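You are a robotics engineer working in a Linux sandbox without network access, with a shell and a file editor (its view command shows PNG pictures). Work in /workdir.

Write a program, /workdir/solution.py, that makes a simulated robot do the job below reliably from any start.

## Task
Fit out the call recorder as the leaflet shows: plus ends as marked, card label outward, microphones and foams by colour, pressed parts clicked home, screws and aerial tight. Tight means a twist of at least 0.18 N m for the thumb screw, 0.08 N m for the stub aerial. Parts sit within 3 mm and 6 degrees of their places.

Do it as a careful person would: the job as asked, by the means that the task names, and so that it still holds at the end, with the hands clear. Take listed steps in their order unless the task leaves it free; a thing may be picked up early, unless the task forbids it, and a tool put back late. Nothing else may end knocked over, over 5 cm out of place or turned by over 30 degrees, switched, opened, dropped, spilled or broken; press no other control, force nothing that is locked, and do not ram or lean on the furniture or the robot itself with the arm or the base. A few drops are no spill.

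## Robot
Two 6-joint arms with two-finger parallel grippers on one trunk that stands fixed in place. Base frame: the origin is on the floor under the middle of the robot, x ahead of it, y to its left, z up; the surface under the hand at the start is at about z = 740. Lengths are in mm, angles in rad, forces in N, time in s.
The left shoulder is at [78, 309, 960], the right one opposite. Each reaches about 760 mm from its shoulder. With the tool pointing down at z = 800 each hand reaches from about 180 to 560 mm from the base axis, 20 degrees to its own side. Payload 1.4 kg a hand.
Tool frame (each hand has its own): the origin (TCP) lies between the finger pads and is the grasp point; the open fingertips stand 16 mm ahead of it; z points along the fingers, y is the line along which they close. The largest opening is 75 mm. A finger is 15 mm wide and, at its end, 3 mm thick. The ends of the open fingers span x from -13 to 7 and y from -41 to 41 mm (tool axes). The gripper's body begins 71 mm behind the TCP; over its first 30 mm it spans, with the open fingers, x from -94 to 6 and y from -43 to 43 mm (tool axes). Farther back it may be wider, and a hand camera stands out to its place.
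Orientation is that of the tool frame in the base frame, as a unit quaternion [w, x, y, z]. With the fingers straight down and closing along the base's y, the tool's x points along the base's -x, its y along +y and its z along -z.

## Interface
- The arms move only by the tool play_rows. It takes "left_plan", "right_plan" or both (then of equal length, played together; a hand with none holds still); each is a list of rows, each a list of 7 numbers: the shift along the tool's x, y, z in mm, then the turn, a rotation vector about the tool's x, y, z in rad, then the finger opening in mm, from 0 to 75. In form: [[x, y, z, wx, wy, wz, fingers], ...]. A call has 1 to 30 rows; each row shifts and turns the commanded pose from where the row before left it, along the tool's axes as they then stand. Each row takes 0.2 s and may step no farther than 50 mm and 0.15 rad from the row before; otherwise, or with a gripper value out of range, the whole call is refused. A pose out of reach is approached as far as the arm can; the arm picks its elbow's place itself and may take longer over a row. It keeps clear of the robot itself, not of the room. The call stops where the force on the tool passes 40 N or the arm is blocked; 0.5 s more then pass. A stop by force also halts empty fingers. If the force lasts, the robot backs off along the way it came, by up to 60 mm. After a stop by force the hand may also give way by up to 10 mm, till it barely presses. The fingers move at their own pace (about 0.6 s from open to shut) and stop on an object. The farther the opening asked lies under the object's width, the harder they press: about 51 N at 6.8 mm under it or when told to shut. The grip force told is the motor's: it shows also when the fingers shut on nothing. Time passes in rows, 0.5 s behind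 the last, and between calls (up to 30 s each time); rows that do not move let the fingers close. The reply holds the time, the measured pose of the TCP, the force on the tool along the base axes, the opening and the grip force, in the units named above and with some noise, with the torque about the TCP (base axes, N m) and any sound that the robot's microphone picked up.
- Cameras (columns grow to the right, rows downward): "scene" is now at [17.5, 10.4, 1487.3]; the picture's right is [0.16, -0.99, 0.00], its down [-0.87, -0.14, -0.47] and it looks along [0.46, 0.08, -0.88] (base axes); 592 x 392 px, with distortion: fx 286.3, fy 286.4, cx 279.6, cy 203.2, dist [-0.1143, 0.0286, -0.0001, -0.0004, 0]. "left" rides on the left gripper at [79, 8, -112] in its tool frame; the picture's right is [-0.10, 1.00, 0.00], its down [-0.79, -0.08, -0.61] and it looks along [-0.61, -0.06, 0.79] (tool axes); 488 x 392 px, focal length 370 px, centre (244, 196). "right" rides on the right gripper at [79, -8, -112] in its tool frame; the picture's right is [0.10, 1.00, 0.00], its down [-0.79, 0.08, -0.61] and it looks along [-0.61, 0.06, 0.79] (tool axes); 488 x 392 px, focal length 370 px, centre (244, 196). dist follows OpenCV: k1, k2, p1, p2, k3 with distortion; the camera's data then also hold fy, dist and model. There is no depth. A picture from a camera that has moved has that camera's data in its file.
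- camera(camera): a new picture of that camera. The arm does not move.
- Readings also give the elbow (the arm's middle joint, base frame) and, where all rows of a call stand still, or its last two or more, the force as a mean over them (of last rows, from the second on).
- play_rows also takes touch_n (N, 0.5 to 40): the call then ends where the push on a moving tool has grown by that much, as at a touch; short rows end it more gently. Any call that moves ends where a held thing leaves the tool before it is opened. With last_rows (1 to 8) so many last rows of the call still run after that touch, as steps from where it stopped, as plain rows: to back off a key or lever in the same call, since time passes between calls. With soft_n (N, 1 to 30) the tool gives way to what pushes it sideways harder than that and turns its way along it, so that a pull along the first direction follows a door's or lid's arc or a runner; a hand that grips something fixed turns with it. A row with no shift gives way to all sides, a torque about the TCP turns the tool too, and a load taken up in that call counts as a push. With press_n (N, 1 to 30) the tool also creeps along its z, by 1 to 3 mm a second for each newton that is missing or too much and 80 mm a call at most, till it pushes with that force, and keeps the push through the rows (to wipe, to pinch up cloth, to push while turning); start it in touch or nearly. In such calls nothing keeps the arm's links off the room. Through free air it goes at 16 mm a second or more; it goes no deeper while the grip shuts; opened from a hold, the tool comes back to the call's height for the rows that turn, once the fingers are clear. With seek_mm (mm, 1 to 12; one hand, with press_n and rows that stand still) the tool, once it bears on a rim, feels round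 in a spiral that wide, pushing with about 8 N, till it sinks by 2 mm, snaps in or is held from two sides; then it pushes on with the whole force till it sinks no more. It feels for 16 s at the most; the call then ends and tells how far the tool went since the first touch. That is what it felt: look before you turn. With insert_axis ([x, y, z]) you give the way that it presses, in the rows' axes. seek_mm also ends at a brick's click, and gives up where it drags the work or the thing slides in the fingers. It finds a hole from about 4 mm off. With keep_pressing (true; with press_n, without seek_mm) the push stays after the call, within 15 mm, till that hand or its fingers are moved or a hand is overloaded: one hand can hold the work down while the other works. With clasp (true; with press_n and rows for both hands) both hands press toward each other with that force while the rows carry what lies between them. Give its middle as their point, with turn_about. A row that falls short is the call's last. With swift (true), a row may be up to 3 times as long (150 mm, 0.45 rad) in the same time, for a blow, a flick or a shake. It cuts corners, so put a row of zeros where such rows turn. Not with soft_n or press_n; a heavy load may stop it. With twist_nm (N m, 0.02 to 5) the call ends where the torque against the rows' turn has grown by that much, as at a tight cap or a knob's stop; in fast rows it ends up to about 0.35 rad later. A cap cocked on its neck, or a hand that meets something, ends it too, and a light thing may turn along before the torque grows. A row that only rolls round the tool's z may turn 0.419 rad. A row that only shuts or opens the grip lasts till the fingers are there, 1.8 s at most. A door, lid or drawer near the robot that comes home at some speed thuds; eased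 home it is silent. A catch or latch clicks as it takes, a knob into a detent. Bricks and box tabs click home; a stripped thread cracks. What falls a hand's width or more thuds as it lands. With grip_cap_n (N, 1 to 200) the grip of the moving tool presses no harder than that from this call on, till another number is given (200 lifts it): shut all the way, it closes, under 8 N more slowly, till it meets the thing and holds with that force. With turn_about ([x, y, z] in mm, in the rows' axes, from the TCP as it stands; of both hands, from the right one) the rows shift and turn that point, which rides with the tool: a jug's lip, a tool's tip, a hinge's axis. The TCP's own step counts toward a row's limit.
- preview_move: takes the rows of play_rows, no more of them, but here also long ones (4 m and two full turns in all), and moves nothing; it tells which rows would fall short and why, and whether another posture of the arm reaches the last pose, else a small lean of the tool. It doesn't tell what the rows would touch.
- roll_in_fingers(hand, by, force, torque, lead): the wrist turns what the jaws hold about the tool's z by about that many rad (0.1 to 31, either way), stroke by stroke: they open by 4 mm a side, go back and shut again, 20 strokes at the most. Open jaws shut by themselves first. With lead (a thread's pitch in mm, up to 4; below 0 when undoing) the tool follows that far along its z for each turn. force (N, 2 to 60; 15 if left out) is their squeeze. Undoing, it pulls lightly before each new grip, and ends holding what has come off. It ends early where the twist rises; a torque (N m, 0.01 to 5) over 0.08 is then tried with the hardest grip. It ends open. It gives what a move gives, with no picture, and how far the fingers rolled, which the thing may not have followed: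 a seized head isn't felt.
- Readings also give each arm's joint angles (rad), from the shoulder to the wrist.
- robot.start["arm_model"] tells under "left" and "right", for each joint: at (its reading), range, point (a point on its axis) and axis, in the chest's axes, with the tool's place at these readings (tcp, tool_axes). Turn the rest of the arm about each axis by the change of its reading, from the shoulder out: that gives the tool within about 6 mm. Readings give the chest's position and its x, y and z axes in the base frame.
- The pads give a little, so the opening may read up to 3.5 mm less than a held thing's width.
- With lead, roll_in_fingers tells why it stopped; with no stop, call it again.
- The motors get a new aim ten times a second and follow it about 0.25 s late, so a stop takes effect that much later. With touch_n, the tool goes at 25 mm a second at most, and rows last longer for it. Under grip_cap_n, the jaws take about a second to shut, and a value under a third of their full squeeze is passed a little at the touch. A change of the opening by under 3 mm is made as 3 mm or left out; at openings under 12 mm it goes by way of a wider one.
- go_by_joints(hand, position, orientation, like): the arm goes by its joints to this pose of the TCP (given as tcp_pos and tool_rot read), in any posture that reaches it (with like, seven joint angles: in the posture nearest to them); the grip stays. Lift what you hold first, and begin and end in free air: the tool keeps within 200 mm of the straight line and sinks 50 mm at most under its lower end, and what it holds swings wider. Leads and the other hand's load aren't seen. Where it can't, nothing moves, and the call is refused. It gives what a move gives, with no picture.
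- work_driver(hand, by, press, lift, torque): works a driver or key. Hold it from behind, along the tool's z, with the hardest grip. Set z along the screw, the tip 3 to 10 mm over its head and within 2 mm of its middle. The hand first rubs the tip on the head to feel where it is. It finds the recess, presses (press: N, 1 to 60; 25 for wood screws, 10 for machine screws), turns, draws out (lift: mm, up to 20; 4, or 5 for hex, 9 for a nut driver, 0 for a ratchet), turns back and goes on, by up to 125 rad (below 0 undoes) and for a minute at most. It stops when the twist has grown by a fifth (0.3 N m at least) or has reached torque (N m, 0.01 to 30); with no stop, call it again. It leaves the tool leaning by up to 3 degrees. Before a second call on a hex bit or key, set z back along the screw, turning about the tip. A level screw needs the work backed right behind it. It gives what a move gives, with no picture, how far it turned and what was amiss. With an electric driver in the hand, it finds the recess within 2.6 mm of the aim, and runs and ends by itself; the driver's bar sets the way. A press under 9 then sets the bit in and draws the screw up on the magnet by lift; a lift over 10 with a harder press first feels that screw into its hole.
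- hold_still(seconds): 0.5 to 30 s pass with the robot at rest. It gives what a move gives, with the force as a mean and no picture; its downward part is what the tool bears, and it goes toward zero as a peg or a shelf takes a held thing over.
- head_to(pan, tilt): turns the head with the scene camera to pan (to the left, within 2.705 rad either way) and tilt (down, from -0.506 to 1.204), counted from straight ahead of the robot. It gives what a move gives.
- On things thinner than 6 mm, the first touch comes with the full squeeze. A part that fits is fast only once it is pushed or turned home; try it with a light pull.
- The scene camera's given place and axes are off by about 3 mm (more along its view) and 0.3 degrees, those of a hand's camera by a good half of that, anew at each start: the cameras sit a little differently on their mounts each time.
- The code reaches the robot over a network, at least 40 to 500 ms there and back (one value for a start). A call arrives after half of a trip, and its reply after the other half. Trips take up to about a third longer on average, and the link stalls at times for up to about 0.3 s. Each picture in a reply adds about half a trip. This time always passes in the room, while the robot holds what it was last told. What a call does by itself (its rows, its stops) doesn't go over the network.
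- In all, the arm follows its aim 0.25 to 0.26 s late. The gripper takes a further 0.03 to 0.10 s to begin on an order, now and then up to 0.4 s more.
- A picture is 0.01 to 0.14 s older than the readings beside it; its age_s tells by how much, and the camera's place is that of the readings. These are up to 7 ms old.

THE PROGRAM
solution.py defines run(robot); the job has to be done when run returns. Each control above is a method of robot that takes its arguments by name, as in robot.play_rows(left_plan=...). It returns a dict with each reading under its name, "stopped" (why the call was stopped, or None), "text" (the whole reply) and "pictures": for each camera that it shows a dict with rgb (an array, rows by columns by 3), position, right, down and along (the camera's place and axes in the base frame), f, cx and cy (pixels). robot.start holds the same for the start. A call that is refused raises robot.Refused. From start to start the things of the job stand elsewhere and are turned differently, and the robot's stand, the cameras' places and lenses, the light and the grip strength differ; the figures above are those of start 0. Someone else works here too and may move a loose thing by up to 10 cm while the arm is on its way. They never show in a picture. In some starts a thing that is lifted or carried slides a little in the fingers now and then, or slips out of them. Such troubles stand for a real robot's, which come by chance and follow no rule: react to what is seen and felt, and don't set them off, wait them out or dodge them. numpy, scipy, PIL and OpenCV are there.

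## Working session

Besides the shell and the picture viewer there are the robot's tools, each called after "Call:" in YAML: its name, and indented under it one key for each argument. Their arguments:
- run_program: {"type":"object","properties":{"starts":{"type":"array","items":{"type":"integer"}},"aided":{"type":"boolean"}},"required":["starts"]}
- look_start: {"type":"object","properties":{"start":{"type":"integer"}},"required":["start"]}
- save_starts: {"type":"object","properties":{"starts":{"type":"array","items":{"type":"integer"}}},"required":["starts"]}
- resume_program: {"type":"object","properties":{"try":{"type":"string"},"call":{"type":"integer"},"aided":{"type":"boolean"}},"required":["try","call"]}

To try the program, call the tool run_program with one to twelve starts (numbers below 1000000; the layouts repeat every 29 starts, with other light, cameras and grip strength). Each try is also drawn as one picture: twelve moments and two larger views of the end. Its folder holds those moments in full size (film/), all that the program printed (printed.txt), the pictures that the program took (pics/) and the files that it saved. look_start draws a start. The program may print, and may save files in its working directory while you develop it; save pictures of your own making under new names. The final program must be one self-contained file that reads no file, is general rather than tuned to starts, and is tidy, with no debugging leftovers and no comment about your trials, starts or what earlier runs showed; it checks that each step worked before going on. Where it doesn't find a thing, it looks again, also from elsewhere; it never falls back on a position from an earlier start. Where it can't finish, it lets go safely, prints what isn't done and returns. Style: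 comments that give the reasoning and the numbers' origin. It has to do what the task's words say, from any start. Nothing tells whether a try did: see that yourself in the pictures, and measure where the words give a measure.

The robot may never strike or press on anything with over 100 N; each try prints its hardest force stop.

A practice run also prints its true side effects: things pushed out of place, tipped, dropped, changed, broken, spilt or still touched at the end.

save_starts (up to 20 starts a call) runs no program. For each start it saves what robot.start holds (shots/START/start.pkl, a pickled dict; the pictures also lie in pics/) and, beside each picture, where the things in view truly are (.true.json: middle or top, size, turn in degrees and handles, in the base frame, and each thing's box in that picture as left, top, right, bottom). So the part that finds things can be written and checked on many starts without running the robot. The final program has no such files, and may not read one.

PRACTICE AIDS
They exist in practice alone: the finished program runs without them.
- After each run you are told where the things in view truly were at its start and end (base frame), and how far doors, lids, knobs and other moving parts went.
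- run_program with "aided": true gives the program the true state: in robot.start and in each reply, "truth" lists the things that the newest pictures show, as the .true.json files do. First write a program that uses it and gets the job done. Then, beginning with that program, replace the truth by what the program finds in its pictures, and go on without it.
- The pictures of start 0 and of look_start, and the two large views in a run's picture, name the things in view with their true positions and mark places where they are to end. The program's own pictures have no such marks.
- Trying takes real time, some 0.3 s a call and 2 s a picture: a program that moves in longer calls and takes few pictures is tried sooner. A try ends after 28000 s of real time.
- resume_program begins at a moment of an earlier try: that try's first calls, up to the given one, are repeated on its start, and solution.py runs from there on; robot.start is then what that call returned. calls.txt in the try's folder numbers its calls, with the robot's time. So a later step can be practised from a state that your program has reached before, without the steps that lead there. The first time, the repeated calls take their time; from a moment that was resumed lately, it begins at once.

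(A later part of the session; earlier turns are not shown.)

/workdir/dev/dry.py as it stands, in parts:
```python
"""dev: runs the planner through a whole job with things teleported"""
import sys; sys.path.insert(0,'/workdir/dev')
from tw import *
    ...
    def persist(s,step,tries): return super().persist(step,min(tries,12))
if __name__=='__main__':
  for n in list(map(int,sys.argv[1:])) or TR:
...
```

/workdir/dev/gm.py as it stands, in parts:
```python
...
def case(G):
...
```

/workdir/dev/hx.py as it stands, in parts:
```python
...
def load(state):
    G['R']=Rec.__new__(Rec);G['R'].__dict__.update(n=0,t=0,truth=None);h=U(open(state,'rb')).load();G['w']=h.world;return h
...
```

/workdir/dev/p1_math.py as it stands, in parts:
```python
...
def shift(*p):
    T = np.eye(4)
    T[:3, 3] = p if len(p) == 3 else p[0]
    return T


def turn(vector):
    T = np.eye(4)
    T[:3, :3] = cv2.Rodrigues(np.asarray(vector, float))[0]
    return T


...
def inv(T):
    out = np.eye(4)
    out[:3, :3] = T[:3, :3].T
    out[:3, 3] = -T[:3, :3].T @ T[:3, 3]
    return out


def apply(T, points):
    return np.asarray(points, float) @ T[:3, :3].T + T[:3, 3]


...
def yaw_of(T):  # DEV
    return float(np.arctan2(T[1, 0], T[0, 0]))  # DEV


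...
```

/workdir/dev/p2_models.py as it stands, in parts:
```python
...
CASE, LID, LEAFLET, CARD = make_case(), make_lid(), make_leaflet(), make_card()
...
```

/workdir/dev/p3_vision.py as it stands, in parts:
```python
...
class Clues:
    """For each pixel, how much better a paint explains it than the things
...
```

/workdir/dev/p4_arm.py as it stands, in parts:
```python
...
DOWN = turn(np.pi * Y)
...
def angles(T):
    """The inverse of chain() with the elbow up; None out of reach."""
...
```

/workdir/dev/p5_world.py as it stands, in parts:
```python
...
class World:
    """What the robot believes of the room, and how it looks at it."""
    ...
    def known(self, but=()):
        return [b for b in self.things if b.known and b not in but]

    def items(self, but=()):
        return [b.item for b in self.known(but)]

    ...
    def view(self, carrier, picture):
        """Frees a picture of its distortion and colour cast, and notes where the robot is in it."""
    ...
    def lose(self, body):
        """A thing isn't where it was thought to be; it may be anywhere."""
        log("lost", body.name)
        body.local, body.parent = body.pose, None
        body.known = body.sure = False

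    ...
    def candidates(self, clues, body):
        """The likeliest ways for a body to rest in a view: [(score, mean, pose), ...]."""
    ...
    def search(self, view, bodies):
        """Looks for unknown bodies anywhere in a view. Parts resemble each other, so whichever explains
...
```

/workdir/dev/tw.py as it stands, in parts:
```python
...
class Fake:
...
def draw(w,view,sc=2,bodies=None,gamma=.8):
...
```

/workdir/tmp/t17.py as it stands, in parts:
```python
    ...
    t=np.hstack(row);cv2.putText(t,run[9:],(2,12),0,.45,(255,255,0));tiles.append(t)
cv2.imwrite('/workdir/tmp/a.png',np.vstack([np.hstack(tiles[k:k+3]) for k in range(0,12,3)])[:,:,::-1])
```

Call:
run_program:
  starts: [1001,1002,1003,1004,1005,1006,1007,1008,1009,1010,1011,1012]

```text
start 1001: the program ran to its end; ended at 1829 s after 1058 calls; force stops 0; side effects: none; picture: runs/036_start1001/film.png
truly, at the start (base frame, mm): recorder case middle [480.0, 72.0, 764.0], turned -91.0 degrees; drier canister middle [488.0, 245.0, 764.0], turned -168.0 degrees; recorder lid middle [687.0, 360.0, 760.0], turned -106.0 degrees; recorder cell middle [371.0, 358.0, 753.0], turned 163.0 degrees; recorder cell middle [408.0, 467.0, 753.0], turned -142.0 degrees; recorder cell middle [258.0, 95.0, 753.0], turned 77.0 degrees; recorder cell middle [623.0, 152.0, 753.0], turned -124.0 degrees; memory card middle [430.0, 393.0, 765.0], turned -90.0 degrees; thumb screw middle [337.0, -168.0, 753.0], turned -53.0 degrees; thumb screw middle [397.0, -312.0, 752.0], turned 163.0 degrees; stub aerial middle [549.0, -344.0, 804.0], turned -91.0 degrees; red microphone middle [550.0, -179.0, 790.0], turned -91.0 degrees; yellow microphone middle [610.0, -232.0, 750.0],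 turned -8.0 degrees; red foam windshield middle [487.0, -178.0, 790.0], turned -91.0 degrees; yellow foam windshield middle [486.0, -238.0, 790.0], turned -91.0 degrees; drilled block middle [518.0, -269.0, 759.0], turned -91.0 degrees
truly, at the end (base frame, mm): recorder case middle [377.0, -5.0, 764.0], turned 60.0 degrees; recorder lid middle [395.0, -15.0, 782.0], turned 60.0 degrees; thumb screw middle [445.0, 73.0, 785.0], turned -159.0 degrees; thumb screw middle [344.0, -104.0, 785.0], turned 5.0 degrees; stub aerial middle [324.0, 25.0, 815.0], turned -39.0 degrees; red microphone middle [282.0, -49.0, 801.0], turned 148.0 degrees; yellow microphone middle [367.0, 99.0, 801.0], turned -166.0 degrees; red foam windshield middle [282.0, -49.0, 829.0], turned 134.0 degrees; yellow foam windshield middle [367.0, 99.0, 829.0], turned -85.0 degrees
Trying again: stopped in row 10 (left hand): the held thing left the tool; the commanded pose is now the measured one
Trying again: the fingers did not get round the yellow microphone
The recorder is fitted out.

start 1002: the program ran to its end; ended at 2196 s after 1226 calls; force stops 0; side effects: none; picture: runs/036_start1002/film.png
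truly, at the start (base frame, mm): recorder case middle [528.0, -6.0, 764.0], turned -89.0 degrees; drier canister middle [575.0, 297.0, 764.0], turned 158.0 degrees; recorder lid middle [723.0, 128.0, 760.0], turned 99.0 degrees; recorder cell middle [387.0, -57.0, 753.0], turned -79.0 degrees; recorder cell middle [406.0, 303.0, 753.0], turned -73.0 degrees; recorder cell middle [481.0, 451.0, 753.0], turned -169.0 degrees; recorder cell middle [679.0, 298.0, 753.0], turned -150.0 degrees; memory card middle [485.0, 371.0, 765.0], turned -92.0 degrees; thumb screw middle [470.0, -310.0, 770.0], turned -92.0 degrees; thumb screw middle [382.0, -355.0, 753.0], turned -178.0 degrees; stub aerial middle [530.0, -358.0, 804.0], turned -92.0 degrees; red microphone middle [615.0, -189.0, 750.0], turned -155.0 degrees; yellow microphone middle [532.0, -253.0, 790.0], turned -92.0 degrees; red foam windshield middle [471.0, -190.0, 790.0], turned -92.0 degrees; yellow foam windshield middle [469.0, -250.0, 790.0], turned -92.0 degrees; cell board middle [517.0, 291.0, 750.0], turned -92.0 degrees
truly, at the end (base frame, mm): recorder case middle [370.0, 81.0, 764.0], turned 179.0 degrees; recorder lid middle [370.0, 102.0, 782.0], turned 179.0 degrees; thumb screw middle [472.0, 101.0, 785.0], turned -8.0 degrees; thumb screw middle [268.0, 104.0, 785.0], turned 10.0 degrees; stub aerial middle [369.0, 21.0, 815.0], turned -73.0 degrees; red microphone middle [454.0, 20.0, 801.0], turned -79.0 degrees; yellow microphone middle [284.0, 23.0, 801.0], turned 133.0 degrees; red foam windshield middle [454.0, 20.0, 829.0], turned -64.0 degrees; yellow foam windshield middle [284.0, 23.0, 829.0], turned 148.0 degrees
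Trying again: the drier did not go down into its place
The recorder is fitted out.

start 1003: the program ran to its end; ended at 2238 s after 1297 calls; force stops 0; side effects: none; picture: runs/036_start1003/film.png
truly, at the start (base frame, mm): recorder case middle [408.0, -202.0, 764.0], turned 161.0 degrees; drier canister middle [278.0, 47.0, 755.0], turned 167.0 degrees; recorder lid middle [683.0, 171.0, 760.0], turned 92.0 degrees; recorder cell middle [713.0, -27.0, 753.0], turned 110.0 degrees; recorder cell middle [688.0, -259.0, 753.0], turned -15.0 degrees; recorder cell middle [553.0, 109.0, 762.0], turned 142.0 degrees; recorder cell middle [441.0, 216.0, 753.0], turned 30.0 degrees; memory card middle [475.0, 124.0, 765.0], turned -89.0 degrees; thumb screw middle [414.0, -497.0, 752.0], turned 134.0 degrees; thumb screw middle [343.0, -599.0, 752.0], turned -159.0 degrees; red microphone middle [592.0, -351.0, 750.0], turned -10.0 degrees; yellow microphone middle [596.0, -482.0, 750.0], turned 8.0 degrees; red foam windshield middle [468.0, -374.0, 790.0], turned -93.0 degrees; yellow foam windshield middle [465.0, -434.0, 790.0], turned -93.0 degrees; drilled block middle [497.0, -465.0, 759.0], turned -93.0 degrees; cell board middle [511.0, 47.0, 750.0], turned -89.0 degrees
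truly, at the end (base frame, mm): recorder case middle [404.0, -201.0, 764.0], turned 162.0 degrees; recorder lid middle [411.0, -181.0, 782.0], turned 162.0 degrees; thumb screw middle [508.0, -212.0, 785.0], turned 0.0 degrees; thumb screw middle [314.0, -149.0, 785.0], turned -111.0 degrees; stub aerial middle [386.0, -258.0, 815.0], turned 153.0 degrees; red microphone middle [466.0, -284.0, 801.0], turned -108.0 degrees; yellow microphone middle [305.0, -231.0, 801.0], turned 121.0 degrees; red foam windshield middle [360.0, 38.0, 760.0], turned 161.0 degrees; yellow foam windshield middle [465.0, -433.0, 790.0], turned -93.0 degrees
Trying again: the fingers shut to 25.2 mm on the red microphone
Trying again: the red foam or the case is not where it was
Trying again: no red foam or no case is to be seen
Trying again: no red foam or no case is to be seen
Trying again: no red foam or no case is to be seen
Trying again: no red foam or no case is to be seen
Trying again: no red foam or no case is to be seen
Trying again: no red foam or no case is to be seen
Trying again: no red foam or no case is to be seen
Trying again: no red foam or no case is to be seen
Trying again: no red foam or no case is to be seen
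Trying again: no red foam or no case is to be seen
Trying again: no red foam or no case is to be seen
Trying again: no red foam or no case is to be seen
Trying again: no red foam or no case is to be seen
Trying again: no red foam or no case is to be seen
Trying again: no red foam or no case is to be seen
Trying again: no red foam or no case is to be seen
Trying again: no red foam or no case is to be seen
Trying again: no red foam or no case is to be seen
Trying again: no red foam or no case is to be seen
Trying again: no red foam or no case is to be seen
Trying again: no red foam or no case is to be seen
Trying again: no red foam or no case is to be seen
Not fitted: red foam, yellow foam

start 1004: the program ran to its end; ended at 729 s after 473 calls; force stops 0; side effects: none; picture: runs/036_start1004/film.png
truly, at the start (base frame, mm): recorder case middle [566.0, 107.0, 764.0], turned -94.0 degrees; drier canister middle [471.0, 533.0, 755.0], turned 48.0 degrees; recorder lid middle [765.0, 472.0, 760.0], turned 22.0 degrees; recorder cell middle [368.0, 379.0, 753.0], turned 80.0 degrees; recorder cell middle [442.0, 294.0, 758.0], turned -178.0 degrees; recorder cell middle [713.0, 150.0, 753.0], turned 90.0 degrees; recorder cell middle [392.0, 89.0, 753.0], turned -18.0 degrees; memory card middle [502.0, 445.0, 765.0], turned -93.0 degrees; thumb screw middle [377.0, -162.0, 752.0], turned -148.0 degrees; thumb screw middle [393.0, -341.0, 752.0], turned -129.0 degrees; stub aerial middle [542.0, -250.0, 804.0], turned -90.0 degrees; red microphone middle [543.0, -41.0, 750.0], turned -61.0 degrees; yellow microphone middle [585.0, -146.0, 750.0], turned -28.0 degrees; red foam windshield middle [477.0, -85.0, 790.0], turned -90.0 degrees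; yellow foam windshield middle [477.0, -145.0, 790.0], turned -90.0 degrees; cell board middle [533.0, 365.0, 750.0], turned -93.0 degrees
truly, at the end (base frame, mm): recorder case middle [306.0, 0.0, 764.0], turned -90.0 degrees; drier canister middle [308.0, -66.0, 761.0], turned -69.0 degrees; recorder lid middle [817.0, 466.0, 760.0], turned 22.0 degrees; recorder cell middle [262.0, 57.0, 763.0], turned -90.0 degrees; recorder cell middle [308.0, -7.0, 762.0], turned -90.0 degrees; recorder cell middle [262.0, -7.0, 763.0], turned -90.0 degrees; recorder cell middle [308.0, 57.0, 763.0], turned -90.0 degrees; memory card middle [260.0, -66.0, 762.0], turned -90.0 degrees; thumb screw middle [377.0, -162.0, 752.0], turned -148.0 degrees; thumb screw middle [393.0, -341.0, 752.0], turned -129.0 degrees; stub aerial middle [542.0, -250.0, 804.0], turned -90.0 degrees; red microphone middle [543.0, -41.0, 750.0], turned -61.0 degrees; yellow microphone middle [585.0, -146.0, 750.0], turned -28.0 degrees; red foam windshield middle [477.0, -85.0, 790.0], turned -90.0 degrees; yellow foam windshield middle [477.0, -145.0, 790.0], turned -90.0 degrees
Trying again: no lid or no case is to be seen
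Trying again: no lid or no case is to be seen
Trying again: no lid or no case is to be seen
Trying again: no lid or no case is to be seen
Trying again: no lid or no case is to be seen
Trying again: no lid or no case is to be seen
Trying again: no lid or no case is to be seen
Trying again: no lid or no case is to be seen
Trying again: no lid or no case is to be seen
Trying again: no lid or no case is to be seen
Trying again: no lid or no case is to be seen
Trying again: no lid or no case is to be seen
Trying again: no lid or no case is to be seen
Trying again: no lid or no case is to be seen
Trying again: no lid or no case is to be seen
Trying again: no lid or no case is to be seen
Trying again: no lid or no case is to be seen
Trying again: no lid or no case is to be seen
Trying again: no lid or no case is to be seen
Trying again: no lid or no case is to be seen
Trying again: no lid or no case is to be seen
Trying again: no lid or no case is to be seen
Trying again: no lid or no case is to be seen
Not fitted: lid, thumb screw, thumb screw, aerial, yellow microphone, red microphone, red foam, yellow foam

start 1005: the program ran to its end; ended at 2242 s after 1167 calls; force stops 0; side effects: none; picture: runs/036_start1005/film.png
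truly, at the start (base frame, mm): recorder case middle [610.0, 62.0, 764.0], turned 7.0 degrees; drier canister middle [262.0, 142.0, 755.0], turned 74.0 degrees; recorder lid middle [630.0, 334.0, 760.0], turned -77.0 degrees; recorder cell middle [405.0, -17.0, 753.0], turned 24.0 degrees; recorder cell middle [425.0, 350.0, 762.0], turned -9.0 degrees; recorder cell middle [317.0, 332.0, 753.0], turned 7.0 degrees; recorder cell middle [382.0, 113.0, 753.0], turned 57.0 degrees; memory card middle [421.0, 380.0, 765.0], turned -90.0 degrees; thumb screw middle [513.0, -285.0, 770.0], turned -100.0 degrees; thumb screw middle [251.0, -296.0, 753.0], turned 155.0 degrees; stub aerial middle [566.0, -340.0, 804.0], turned -100.0 degrees; red microphone middle [657.0, -173.0, 750.0], turned -23.0 degrees; yellow microphone middle [622.0, -269.0, 750.0], turned -31.0 degrees; red foam windshield middle [532.0, -166.0, 790.0], turned -100.0 degrees; yellow foam windshield middle [521.0, -225.0, 790.0], turned -100.0 degrees; cell board middle [455.0, 302.0, 750.0], turned -90.0 degrees
truly, at the end (base frame, mm): recorder case middle [304.0, -45.0, 764.0], turned -90.0 degrees; recorder lid middle [284.0, -45.0, 782.0], turned -90.0 degrees; thumb screw middle [284.0, 57.0, 785.0], turned -111.0 degrees; thumb screw middle [283.0, -147.0, 785.0], turned 15.0 degrees; stub aerial middle [364.0, -45.0, 815.0], turned -8.0 degrees; red microphone middle [365.0, 40.0, 801.0], turned 175.0 degrees; red foam windshield middle [365.0, 40.0, 829.0], turned -81.0 degrees; yellow foam windshield middle [364.0, -130.0, 829.0], turned 121.0 degrees
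Trying again: the cell 3 is not where it was
Trying again: the yellow microphone is out of reach
The recorder is fitted out.

start 1006: the program ran to its end; ended at 1906 s after 1097 calls; force stops 0; side effects: none; picture: runs/036_start1006/film.png
truly, at the start (base frame, mm): recorder case middle [528.0, 95.0, 764.0], turned -79.0 degrees; recorder lid middle [723.0, 233.0, 760.0], turned 85.0 degrees; recorder cell middle [614.0, 299.0, 753.0], turned -101.0 degrees; recorder cell middle [367.0, 193.0, 753.0], turned -28.0 degrees; recorder cell middle [550.0, 543.0, 753.0], turned -22.0 degrees; recorder cell middle [349.0, 283.0, 753.0], turned 83.0 degrees; memory card middle [480.0, 443.0, 765.0], turned -90.0 degrees; thumb screw middle [339.0, -73.0, 749.0], turned -135.0 degrees; thumb screw middle [379.0, -305.0, 752.0], turned -130.0 degrees; stub aerial middle [546.0, -283.0, 804.0], turned -83.0 degrees; red microphone middle [628.0, -105.0, 750.0], turned 77.0 degrees; yellow microphone middle [531.0, -179.0, 790.0], turned -83.0 degrees; red foam windshield middle [462.0, -127.0, 790.0], turned -83.0 degrees; yellow foam windshield middle [469.0, -186.0, 790.0], turned -83.0 degrees; cell board middle [515.0, 365.0, 750.0], turned -90.0 degrees; drilled block middle [505.0, -212.0, 759.0], turned -83.0 degrees
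truly, at the end (base frame, mm): recorder case middle [315.0, -33.0, 764.0], turned 90.0 degrees; recorder lid middle [336.0, -34.0, 782.0], turned 90.0 degrees; thumb screw middle [337.0, 69.0, 785.0], turned 167.0 degrees; thumb screw middle [336.0, -135.0, 785.0], turned 21.0 degrees; stub aerial middle [255.0, -33.0, 815.0], turned -145.0 degrees; yellow microphone middle [256.0, 52.0, 801.0], turned -27.0 degrees; red foam windshield middle [255.0, -118.0, 829.0], turned 12.0 degrees; yellow foam windshield middle [256.0, 52.0, 829.0], turned -43.0 degrees
Trying again: the cell 1 is not where it was
The recorder is fitted out.

start 1007: the program ran to its end; ended at 2373 s after 1270 calls; force stops 0; side effects: none; picture: runs/036_start1007/film.png
truly, at the start (base frame, mm): recorder case middle [561.0, -41.0, 764.0], turned -1.0 degrees; drier canister middle [386.0, 337.0, 755.0], turned -100.0 degrees; recorder lid middle [724.0, 234.0, 760.0], turned -82.0 degrees; recorder cell middle [612.0, 100.0, 753.0], turned 83.0 degrees; recorder cell middle [511.0, 273.0, 762.0], turned 106.0 degrees; recorder cell middle [554.0, 92.0, 753.0], turned 90.0 degrees; recorder cell middle [341.0, 170.0, 753.0], turned -142.0 degrees; memory card middle [430.0, 293.0, 765.0], turned -90.0 degrees; thumb screw middle [358.0, -320.0, 770.0], turned -109.0 degrees; thumb screw middle [466.0, -525.0, 753.0], turned -86.0 degrees; stub aerial middle [402.0, -383.0, 804.0], turned -109.0 degrees; red microphone middle [571.0, -280.0, 750.0], turned -108.0 degrees; red foam windshield middle [395.0, -206.0, 790.0], turned -109.0 degrees; yellow foam windshield middle [375.0, -263.0, 790.0], turned -109.0 degrees; cell board middle [465.0, 215.0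, 750.0], turned -90.0 degrees; drilled block middle [396.0, -302.0, 759.0], turned -109.0 degrees
truly, at the end (base frame, mm): recorder case middle [351.0, -57.0, 764.0], turned 0.0 degrees; recorder lid middle [351.0, -78.0, 782.0], turned 0.0 degrees; thumb screw middle [249.0, -78.0, 785.0], turned -116.0 degrees; thumb screw middle [453.0, -77.0, 785.0], turned -34.0 degrees; stub aerial middle [350.0, 3.0, 815.0], turned 74.0 degrees; red microphone middle [265.0, 3.0, 801.0], turned 84.0 degrees; yellow microphone middle [435.0, 4.0, 801.0], turned 161.0 degrees; red foam windshield middle [265.0, 3.0, 829.0], turned -80.0 degrees; yellow foam windshield middle [435.0, 4.0, 829.0], turned 87.0 degrees
Trying again: the card did not go down into its place
Trying again: the card did not go down into its place
Trying again: the card did not go down into its place
Trying again: the fingers did not get round the lid
The recorder is fitted out.

start 1008: the program ran to its end; ended at 2580 s after 1415 calls; force stops 0; side effects: none; picture: runs/036_start1008/film.png
truly, at the start (base frame, mm): recorder case middle [434.0, -153.0, 764.0], turned 176.0 degrees; drier canister middle [711.0, -127.0, 755.0], turned -141.0 degrees; recorder lid middle [700.0, 200.0, 760.0], turned -108.0 degrees; recorder cell middle [699.0, -68.0, 753.0], turned -171.0 degrees; recorder cell middle [506.0, -22.0, 753.0], turned -144.0 degrees; recorder cell middle [255.0, 136.0, 753.0], turned 120.0 degrees; recorder cell middle [603.0, -207.0, 753.0], turned 37.0 degrees; memory card middle [415.0, 210.0, 765.0], turned -88.0 degrees; thumb screw middle [435.0, -487.0, 770.0], turned -89.0 degrees; thumb screw middle [317.0, -525.0, 749.0], turned 27.0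 degrees; red microphone middle [600.0, -342.0, 750.0], turned 126.0 degrees; yellow microphone middle [575.0, -404.0, 750.0], turned -14.0 degrees; red foam windshield middle [431.0, -367.0, 790.0], turned -89.0 degrees; yellow foam windshield middle [431.0, -427.0, 790.0], turned -89.0 degrees; drilled block middle [464.0, -457.0, 759.0], turned -89.0 degrees; cell board middle [453.0, 133.0, 750.0], turned -88.0 degrees
truly, at the end (base frame, mm): recorder case middle [350.0, -100.0, 764.0], turned 165.0 degrees; recorder lid middle [356.0, -79.0, 782.0], turned 165.0 degrees; thumb screw middle [454.0, -107.0, 785.0], turned 137.0 degrees; thumb screw middle [257.0, -53.0, 785.0], turned 27.0 degrees; stub aerial middle [334.0, -158.0, 815.0], turned -63.0 degrees; red microphone middle [416.0, -180.0, 801.0], turned -94.0 degrees; yellow microphone middle [252.0, -136.0, 801.0], turned 113.0 degrees; red foam windshield middle [416.0, -180.0, 829.0], turned -49.0 degrees; yellow foam windshield middle [252.0, -136.0, 829.0], turned 116.0 degrees; drilled block middle [464.0, -457.0, 759.0], turned -90.0 degrees
Trying again: there is no room for the hand
Trying again: stopped in row 11 (left hand): the held thing left the tool; the commanded pose is now the measured one
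Trying again: the red microphone is not where it was
Trying again: the fingers did not get round the red microphone
Trying again: the red microphone did not go down into its place
Trying again: there is no room for the hand
The recorder is fitted out.

start 1009: the program ran to its end; ended at 2085 s after 1180 calls; force stops 0; side effects: none; picture: runs/036_start1009/film.png
truly, at the start (base frame, mm): recorder case middle [472.0, -55.0, 764.0], turned -89.0 degrees; drier canister middle [356.0, 312.0, 749.0], turned 71.0 degrees; recorder lid middle [699.0, 265.0, 760.0], turned -4.0 degrees; recorder cell middle [477.0, 282.0, 762.0], turned -130.0 degrees; recorder cell middle [331.0, 47.0, 753.0], turned -143.0 degrees; recorder cell middle [359.0, 407.0, 753.0], turned -89.0 degrees; recorder cell middle [614.0, -24.0, 753.0], turned 94.0 degrees; memory card middle [414.0, 302.0, 765.0], turned -108.0 degrees; thumb screw middle [332.0, -301.0, 753.0], turned 131.0 degrees; thumb screw middle [372.0, -468.0, 753.0], turned -100.0 degrees; red microphone middle [568.0, -260.0, 750.0], turned -3.0 degrees; yellow microphone middle [609.0, -323.0, 750.0], turned 107.0 degrees; red foam windshield middle [451.0, -228.0, 790.0], turned -91.0 degrees; yellow foam windshield middle [450.0, -288.0, 790.0], turned -91.0 degrees; drilled block middle [482.0, -319.0, 759.0], turned -91.0 degrees; cell board middle [422.0, 217.0, 750.0], turned -108.0 degrees
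truly, at the end (base frame, mm): recorder case middle [343.0, -75.0, 764.0], turned -179.0 degrees; recorder lid middle [343.0, -53.0, 782.0], turned -179.0 degrees; thumb screw middle [445.0, -53.0, 785.0], turned 7.0 degrees; thumb screw middle [241.0, -55.0, 785.0], turned 51.0 degrees; stub aerial middle [344.0, -135.0, 815.0], turned -101.0 degrees; yellow microphone middle [259.0, -135.0, 801.0], turned 87.0 degrees; red foam windshield middle [429.0, -134.0, 829.0], turned 120.0 degrees; yellow foam windshield middle [259.0, -135.0, 829.0], turned -168.0 degrees
Trying again: the drier is not where it was
Trying again: there is no room for the hand
The recorder is fitted out.

start 1010: the program ran to its end; ended at 3989 s after 2370 calls; force stops 0; side effects: none; picture: runs/036_start1010/film.png
truly, at the start (base frame, mm): recorder case middle [421.0, -174.0, 764.0], turned -180.0 degrees; drier canister middle [339.0, -59.0, 755.0], turned 12.0 degrees; recorder lid middle [704.0, 227.0, 760.0], turned -74.0 degrees; recorder cell middle [332.0, 205.0, 753.0], turned 66.0 degrees; recorder cell middle [591.0, -44.0, 753.0], turned -149.0 degrees; recorder cell middle [480.0, 185.0, 762.0], turned 26.0 degrees; recorder cell middle [662.0, 43.0, 753.0], turned -39.0 degrees; memory card middle [424.0, 182.0, 765.0], turned -91.0 degrees; thumb screw middle [377.0, -491.0, 770.0], turned -89.0 degrees; thumb screw middle [337.0, -546.0, 753.0], turned 103.0 degrees; stub aerial middle [439.0, -535.0, 804.0], turned -89.0 degrees; red microphone middle [481.0, -363.0, 750.0], turned 12.0 degrees; red foam windshield middle [372.0, -371.0, 790.0], turned -89.0 degrees; yellow foam windshield middle [373.0, -431.0, 790.0], turned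 -89.0 degrees; drilled block middle [406.0, -460.0, 759.0], turned -89.0 degrees; cell board middle [458.0, 104.0, 750.0], turned -91.0 degrees
truly, at the end (base frame, mm): recorder case middle [350.0, -174.0, 764.0], turned -180.0 degrees; recorder lid middle [349.0, -153.0, 782.0], turned -180.0 degrees; thumb screw middle [451.0, -152.0, 785.0], turned 55.0 degrees; thumb screw middle [247.0, -153.0, 785.0], turned 20.0 degrees; stub aerial middle [350.0, -234.0, 815.0], turned -29.0 degrees; red microphone middle [481.0, -363.0, 750.0], turned 12.0 degrees; yellow microphone middle [325.0, 86.0, 750.0], turned 49.0 degrees; red foam windshield middle [371.0, -371.0, 790.0], turned -89.0 degrees; yellow foam windshield middle [372.0, -431.0, 790.0], turned -89.0 degrees; drilled block middle [406.0, -460.0, 759.0], turned -89.0 degrees
Trying again: the yellow microphone did not find its way in
Trying again: the yellow microphone did not find its way in
Trying again: the yellow microphone did not find its way in
Trying again: the yellow microphone did not find its way in
Trying again: the yellow microphone did not find its way in
Trying again: the yellow microphone did not find its way in
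Trying again: the yellow microphone did not find its way in
Trying again: the yellow microphone did not find its way in
Trying again: the yellow microphone did not find its way in
Trying again: the yellow microphone did not find its way in
Trying again: the yellow microphone did not find its way in
Trying again: the yellow microphone did not find its way in
Trying again: the yellow microphone did not find its way in
Trying again: the yellow microphone did not find its way in
Trying again: the yellow microphone did not find its way in
Not fitted: yellow microphone, red microphone, red foam, yellow foam

start 1011: the program ran to its end; ended at 1489 s after 840 calls; force stops 0; side effects: none; picture: runs/036_start1011/film.png
truly, at the start (base frame, mm): recorder case middle [435.0, -179.0, 764.0], turned -164.0 degrees; drier canister middle [353.0, -17.0, 755.0], turned -98.0 degrees; recorder lid middle [696.0, -199.0, 760.0], turned -80.0 degrees; recorder cell middle [607.0, 212.0, 753.0], turned 174.0 degrees; recorder cell middle [684.0, 83.0, 753.0], turned -95.0 degrees; recorder cell middle [600.0, 130.0, 753.0], turned -35.0 degrees; recorder cell middle [723.0, -14.0, 753.0], turned 161.0 degrees; memory card middle [448.0, 176.0, 765.0], turned -88.0 degrees; thumb screw middle [414.0, -547.0, 770.0], turned -98.0 degrees; stub aerial middle [478.0, -540.0, 804.0], turned -98.0 degrees; red microphone middle [683.0, -374.0, 750.0], turned -57.0 degrees; yellow microphone middle [548.0, -421.0, 750.0], turned -11.0 degrees; red foam windshield middle [435.0, -368.0, 790.0], turned -98.0 degrees; yellow foam windshield middle [427.0, -427.0, 790.0], turned -98.0 degrees; drilled block middle [456.0, -462.0, 759.0], turned -98.0 degrees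; cell board middle [486.0, 99.0, 750.0], turned -88.0 degrees
truly, at the end (base frame, mm): recorder case middle [302.0, -180.0, 764.0], turned -89.0 degrees; recorder lid middle [281.0, -180.0, 782.0], turned -89.0 degrees; recorder cell middle [304.0, -187.0, 762.0], turned -89.0 degrees; recorder cell middle [258.0, -187.0, 762.0], turned -89.0 degrees; memory card middle [256.0, -246.0, 762.0], turned -88.0 degrees; thumb screw middle [279.0, -78.0, 785.0], turned 129.0 degrees; thumb screw middle [414.0, -547.0, 770.0], turned -98.0 degrees; stub aerial middle [478.0, -540.0, 804.0], turned -98.0 degrees; red microphone middle [683.0, -374.0, 750.0], turned -57.0 degrees; yellow microphone middle [548.0, -421.0, 750.0], turned -11.0 degrees; red foam windshield middle [435.0, -368.0, 790.0], turned -98.0 degrees; yellow foam windshield middle [427.0, -427.0, 790.0], turned -98.0 degrees; drilled block middle [456.0, -462.0, 759.0], turned -98.0 degrees
Trying again: the screw 2 is out of reach
Trying again: the screw 2 is out of reach
Trying again: the screw 2 is out of reach
Trying again: the screw 2 is out of reach
Trying again: the screw 2 is out of reach
Trying again: the screw 2 is out of reach
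Trying again: the screw 2 is out of reach
Trying again: the screw 2 is out of reach
Trying again: the screw 2 is out of reach
Trying again: the screw 2 is out of reach
Trying again: the screw 2 is out of reach
Trying again: the screw 2 is out of reach
Trying again: the screw 2 is out of reach
Trying again: the screw 2 is out of reach
Trying again: the screw 2 is out of reach
Trying again: the screw 2 is out of reach
Trying again: the screw 2 is out of reach
Trying again: the screw 2 is out of reach
Trying again: the screw 2 is out of reach
Trying again: the screw 2 is out of reach
Trying again: the screw 2 is out of reach
Trying again: the screw 2 is out of reach
Trying again: the screw 2 is out of reach
Not fitted: thumb screw, aerial, yellow microphone, red microphone, red foam, yellow foam

start 1012: the program ran to its end; ended at 1981 s after 1109 calls; force stops 0; side effects: none; picture: runs/036_start1012/film.png
truly, at the start (base frame, mm): recorder case middle [420.0, -34.0, 764.0], turned -86.0 degrees; drier canister middle [299.0, 176.0, 755.0], turned 40.0 degrees; recorder lid middle [692.0, 275.0, 760.0], turned 89.0 degrees; recorder cell middle [555.0, -7.0, 753.0], turned -3.0 degrees; recorder cell middle [636.0, -81.0, 753.0], turned -173.0 degrees; recorder cell middle [574.0, 293.0, 762.0], turned -131.0 degrees; recorder cell middle [525.0, 411.0, 753.0], turned 21.0 degrees; memory card middle [480.0, 293.0, 765.0], turned -90.0 degrees; thumb screw middle [488.0, -351.0, 770.0], turned -90.0 degrees; thumb screw middle [268.0, -303.0, 753.0], turned 117.0 degrees; stub aerial middle [550.0, -396.0, 804.0], turned -90.0 degrees; red microphone middle [658.0, -211.0, 750.0], turned 118.0 degrees; yellow microphone middle [610.0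, -294.0, 750.0], turned -152.0 degrees; red foam windshield middle [485.0, -231.0, 790.0], turned -90.0 degrees; yellow foam windshield middle [485.0, -291.0, 790.0], turned -90.0 degrees; drilled block middle [518.0, -321.0, 759.0], turned -90.0 degrees
truly, at the end (base frame, mm): recorder case middle [305.0, -56.0, 764.0], turned -91.0 degrees; recorder lid middle [284.0, -56.0, 782.0], turned -91.0 degrees; thumb screw middle [285.0, 46.0, 785.0], turned 72.0 degrees; thumb screw middle [283.0, -158.0, 785.0], turned 21.0 degrees; stub aerial middle [365.0, -57.0, 815.0], turned 167.0 degrees; red microphone middle [366.0, 28.0, 801.0], turned 98.0 degrees; yellow microphone middle [364.0, -142.0, 801.0], turned -98.0 degrees; red foam windshield middle [366.0, 28.0, 829.0], turned -53.0 degrees; yellow foam windshield middle [364.0, -142.0, 829.0], turned 101.0 degrees
Trying again: stopped in row 29 (left hand): the held thing left the tool; the commanded pose is now the measured one
The recorder is fitted out.
```

```bash
cd /workdir; ls runs/036_start1004; ls runs/036_start1004/pics | head -5; ls runs/036_start1004/pics | wc -l; sed -n '1,4p;60,64p' runs/036_start1004/calls.txt | cut -c1-330; cat runs/036_start1004/pics/$(ls runs/036_start1004/pics | grep json | sed -n 8p) | tr -d ' \n' | cut -c1-600
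```

```text
calls.txt
film
film.png
pics
printed.txt
solution.py
000_left.json
000_left.png
000_right.json
000_right.png
000_scene.json
164
1 0.9 s go_by_joints
2 1.7 s go_by_joints
3 4.2 s play_rows
4 7.0 s play_rows
60 116.2 s camera
61 117.3 s hold_still
62 121.4 s go_by_joints
63 127.4 s play_rows
64 127.4 s camera
{"position":[483.8,70.2,1055.5],"right":[0.4568,-0.7051,0.5425],"down":[-0.8703,-0.2278,0.4367],"along":[-0.1843,-0.6716,-0.7176],"f":369.7,"cx":244.0,"cy":196.0,"age_s":0.025}
```

View /workdir/runs/036_start1004/film.png

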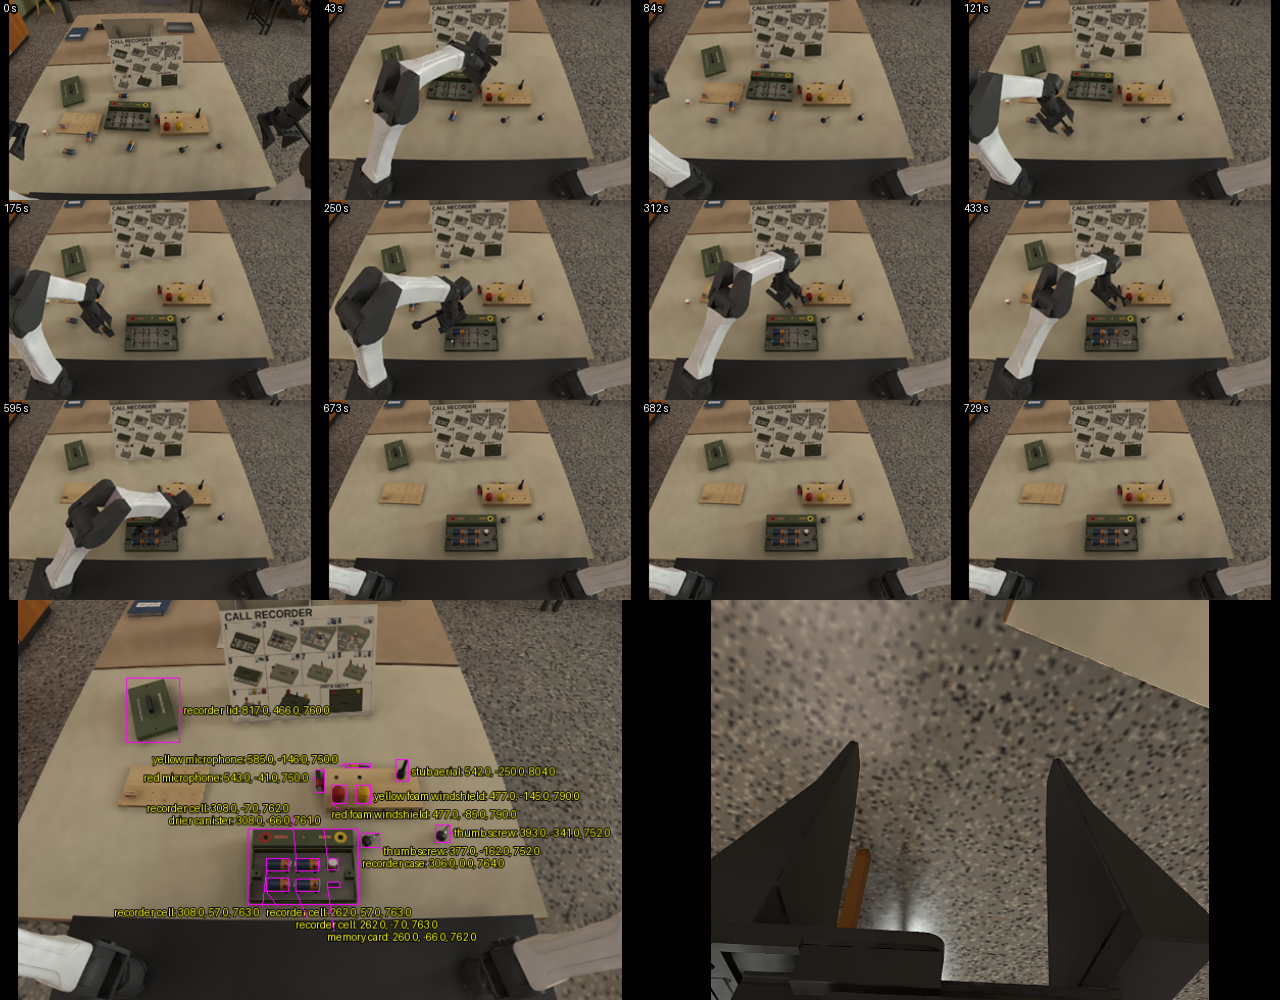

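```bash
cd /workdir && for s in 1003 1004 1010 1011; do echo $s $(ls runs/036_start$s/pics | grep scene.png | tr '\n' ' ') last $(ls runs/036_start$s/pics | tail -1); done
```

```text
1003 000_scene.png 007_scene.png 1289_scene.png 1291_scene.png 1299_scene.png 1301_scene.png 1309_scene.png 1311_scene.png last 984_right.png
1004 000_scene.png 007_scene.png 464_scene.png 466_scene.png 470_scene.png 472_scene.png 476_scene.png 478_scene.png last 478_scene.png
1010 000_scene.png 008_scene.png last 931_right.png
1011 000_scene.png 008_scene.png 849_scene.png last 851_right.png
```

```bash
cd /workdir && cat dev/tw.py | head -60; cat runs/036_start1004/pics/464_scene.json | tr -d ' \n'; sed -n '/^class Clues/,$p' dev/p3_vision.py
```

```text
"""dev: offline tests of the world on saved pictures"""
import pickle,sys,time,glob
from p5_world import *
from sheet import sheet
np.set_printoptions(precision=2,suppress=True,linewidth=170)
NAMES={'case':'recorder case','lid':'recorder lid','block':'drilled block','board':'cell board','cell':'recorder cell','screw':'thumb screw','aerial':'stub aerial','card':'memory card','drier':'drier canister','red foam':'red foam windshield','yellow foam':'yellow foam windshield','red microphone':'red microphone','yellow microphone':'yellow microphone'}
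def truth_of(b,truth):
    n=NAMES.get(b.name) or NAMES.get(b.name.split()[0])
    c=[t for t in truth if t['name']==n]
    return min(c,key=lambda t:norm(b.centre-t['centre'])) if c else None
class Fake:
    def __init__(s,start): s.start=start
def setq(w,P):
    for a in w.arms: a.q=a.motors=P['q'][a.name].copy();a.width=P['width'][a.name]
def draw(w,view,sc=2,bodies=None,gamma=.8):
    im=cv2.resize((255*np.clip(view.rgb/230,0,1)**gamma).astype(np.uint8),None,fx=sc,fy=sc,interpolation=cv2.INTER_CUBIC)
    w.aim_view(view)
    for b in bodies or w.known():
        o=Outline(view,[(b.kind.mesh,b.pose)]+w.items([b]),0)
        if not o.count: continue
        o.search(3);ww=o.match(np.zeros(o.count),.8)[1]
        for uv,k in zip(o.uv,ww):
            u,v=np.rint((uv+.5)*sc-.5).astype(int); im[max(v,0):v+1+(sc>2),max(u,0):u+1+(sc>2)]=(0,255,255) if k>.5 else (255,0,255)
    return im
def clear_shot(s):
    P=pickle.load(open(f'/workdir/runs/009_start{s}/shots.pkl','rb'));return [p for p in P if p['cam']=='scene'][0]
{"position":[21.7,-0.0,1490.6],"right":[0.0007,-1.0,0.0],"down":[-0.8579,-0.0006,-0.5137],"along":[0.5137,0.0003,-0.8579],"f":340.4,"cx":279.6,"cy":203.2,"fy":340.5,"dist":[-0.1143,0.0286,-0.0001,-0.0004,0],"model":"radial","age_s":0.03}class Clues:
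    """For each pixel, how much better a paint explains it than the things
    that are known already. This finds things anywhere, to a few mm."""

    def __init__(self, view, items, play):
        self.view, self.play = view, np.ones((2 * play + 1,) * 2, np.uint8)
        smooth = cv2.GaussianBlur(view.rgb, (0, 0), 0.5)
        blur = 0.04 + 0.035 * (view.pose[2, 3] - TABLE) / view.f        # it grows with the size of a pixel
        self.costs = np.array([misfit(smooth, paint, blur) for paint in range(len(PAINTS))])
        self.rest = self.costs[MAT].copy()
        self.near = np.zeros_like(self.rest)
        self.open = (view.blind == 0) & view.table
        self.explain(items)

    def explain(self, items, window=None):
        """Takes known things into account; they may be drawn `play` px off."""
        drawing = Drawing(self.view, items, window)
        (u, v), (h, w) = drawing.low, drawing.near.shape
        area = np.s_[v:v + h, u:u + w]
        for paint in np.unique(drawing.paint):
            there = cv2.dilate((drawing.paint == paint).astype(np.uint8), self.play) > 0
            np.minimum(self.rest[area], self.costs[paint][area], out=self.rest[area], where=there)
        self.near[area] = np.maximum(self.near[area], drawing.near)
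        # The leaflet shows pictures of the very things that are looked for.
        covered = (drawing.owner == -2) | np.isin(drawing.owner, [k for k, (m, _) in enumerate(items) if m is LEAFLET.mesh])
        self.open[area] &= cv2.dilate(covered.astype(np.uint8), np.ones((7, 7), np.uint8)) == 0

    def copy(self):
        twin = copy.copy(self)
        twin.rest, twin.near, twin.open = self.rest.copy(), self.near.copy(), self.open.copy()
        return twin

    def maps(self, kind):
        paints, index = np.unique(kind.dots[2], return_inverse=True)
        return (self.rest - self.costs[paints]) * self.open, index

    def weigh(self, kind, maps, attitude, centres, stride=1):
        """The clues under a thing in this attitude at each of `centres`: their sum
        over its whole area, as a mean, and the share of that area that is in sight."""
        (layers, index), view = maps, self.view
        back = inv(view.pose)
        R = (back @ attitude)[:3, :3]
        centres = apply(back, centres).astype(np.float32)
        area = np.maximum(-unit(centres) @ (kind.dots[1][::stride] @ R.T).T, 0).astype(np.float32)
        used = area.any(0)
        area, P = area[:, used], centres[:, None] + ((kind.dots[0][::stride][used] - kind.middle) @ R.T).astype(np.float32)
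        u, v = (np.rint(P[..., i] / np.maximum(P[..., 2], 1) * view.f + view.centre[i]).astype(np.int32) for i in (0, 1))
        at = np.clip(v, 0, view.size[1] - 1) * view.size[0] + np.clip(u, 0, view.size[0] - 1)
        shown = area * ((u >= 0) & (u < view.size[0]) & (v >= 0) & (v < view.size[1])
                        & self.open.take(at) & (self.near.take(at) * (P[..., 2] - 9) < 1))
        whole = area.sum(1) + 1e-6
        total = (shown * layers.take(at + index[::stride][used] * self.rest.size)).sum(1)
        return total * stride, total / whole, shown.sum(1) / whole
```

Call:
save_starts:
  starts: [1003,1004,1010,1011]

```text
shots/1003: start.pkl, pics/000_scene.true.json, pics/000_right.true.json, pics/000_left.true.json
shots/1004: start.pkl, pics/000_scene.true.json, pics/000_right.true.json, pics/000_left.true.json
shots/1010: start.pkl, pics/000_scene.true.json, pics/000_right.true.json, pics/000_left.true.json
shots/1011: start.pkl, pics/000_scene.true.json, pics/000_right.true.json, pics/000_left.true.json
```

```bash
cd /workdir && cat > dev/pic.py <<'EOF'
"""dev: pictures of an unaided try"""
import sys,json; sys.path.insert(0,'/workdir/dev')
from tw import *
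import p5_world
from PIL import Image
def picture(run,name):
    p=json.load(open(f'/workdir/runs/{run}/pics/{name}.json'));p['rgb']=np.array(Image.open(f'/workdir/runs/{run}/pics/{name}.png').convert('RGB'));return p
def world(s):
    return World(Fake(pickle.load(open(f'/workdir/shots/{s}/start.pkl','rb'))))
def parked(w):
    for arm in w.arms:
        place=(130,560*arm.side,1010);sw=arm.side*np.arctan2(260,70)
        arm.q=arm.motors=angles(inv(arm.stand)@shift(place)@turn(sw*Z)@DOWN)
def montage(run,names,cols=4,sc=.6,out='/workdir/tmp/a.png'):
    ims=[]
    for n in names:
        im=cv2.resize(picture(run,n)['rgb'],(int(488*sc),int(392*sc)),interpolation=cv2.INTER_AREA);cv2.putText(im,n,(2,12),0,.45,(0,255,255));ims.append(im)
    while len(ims)%cols: ims.append(ims[0]*0)
    cv2.imwrite(out,np.vstack([np.hstack(ims[k:k+cols]) for k in range(0,len(ims),cols)])[:,:,::-1])
def names(run,a=0,b=9999):
    return [n for k,n in sorted((int(p.split('/')[-1].split('_')[0]),p.split('/')[-1][:-4]) for p in glob.glob(f'/workdir/runs/{run}/pics/*.png')) if a<=k<=b]
if __name__=='__main__':
    run,a,b=sys.argv[1],int(sys.argv[2]),int(sys.argv[3]);step=int(sys.argv[4]) if len(sys.argv)>4 else 1
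    montage(run,names(run,a,b)[::step][:20],5 if len(names(run,a,b)[::step])>12 else 4,.52 if len(names(run,a,b)[::step])>12 else .65)
EOF
cat > tmp/t18.py <<'EOF'
import sys; sys.path.insert(0,'/workdir/dev')
from pic import *
run='036_start1004'
w=world(1004);parked(w)
v=w.view(w.head,picture(run,'007_scene'))
print('table',w.table)
w.search(v,[b for b in w.things if b.kind.big]);print({b.name:b.centre for b in w.known()})
v=w.view(w.head,picture(run,'464_scene'))
for b in (w.case,w.lid): w.lose(b)
w.search(v,[w.case]);print(w.case.known,w.case.centre)
clues=Clues(v,w.items(),1)
for c in w.candidates(clues,w.lid)[:4]: print(round(c[0]),round(c[1],2),apply(c[2],LID.middle),yaw_of(c[2]))
w.search(v,[w.lid]);print(w.lid.known,w.lid.centre,np.degrees(yaw_of(w.lid.pose)))
cv2.imwrite('/workdir/tmp/a.png',draw(w,v,2)[:,:,::-1])
EOF
python tmp/t18.py; python -c "
import sys; sys.path.insert(0,'/workdir/dev')
from pic import *
print(names('036_start1004',0,70),names('036_start1004',440,500))"; sed -n '440,473p' runs/036_start1004/calls.txt | awk '{printf "%s:%s ",$1,$4}'
```

```text
table [[ 192.19 -548.9 ]
 [ 970.    718.59]]
{'case': array([564.99, 109.02, 764.  ]), 'lid': array([762.98, 472.73, 760.5 ]), 'board': array([531.87, 366.77, 750.5 ]), 'block': array([ 510.26, -172.8 ,  755.  ]), 'leaflet': array([771.17,  -0.69, 869.62])}
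True [304.86   1.39 764.  ]
33764 1.53 [810.72 467.39 760.5 ] -2.7488935718910694
32867 1.5 [810.98 466.25 760.5 ] 0.3926990816987242
26766 1.18 [805.11 471.46 760.5 ] 0.16980091830127603
26263 1.15 [830.09 466.68 760.5 ] -2.996791735288518
True [813.57 466.66 760.5 ] 22.693280217746548
['000_left', '000_right', '000_scene', '007_scene', '011_left', '015_left', '018_left', '022_left', '025_left', '029_left', '033_left', '040_right', '045_left', '051_left', '055_left', '063_left', '066_left'] ['455_left', '459_left', '464_scene', '466_scene', '470_scene', '472_scene', '476_scene', '478_scene']
440:hold_still 441:hold_still 442:hold_still 443:hold_still 444:hold_still 445:hold_still 446:hold_still 447:hold_still 448:hold_still 449:hold_still 450:hold_still 451:hold_still 452:hold_still 453:hold_still 454:hold_still 455:hold_still 456:hold_still 457:hold_still 458:hold_still 459:hold_still 460:hold_still 461:hold_still 462:hold_still 463:hold_still 464:hold_still 465:hold_still 466:hold_still 467:hold_still 468:hold_still 469:hold_still 470:hold_still 471:hold_still 472:hold_still 473:hold_still 
```

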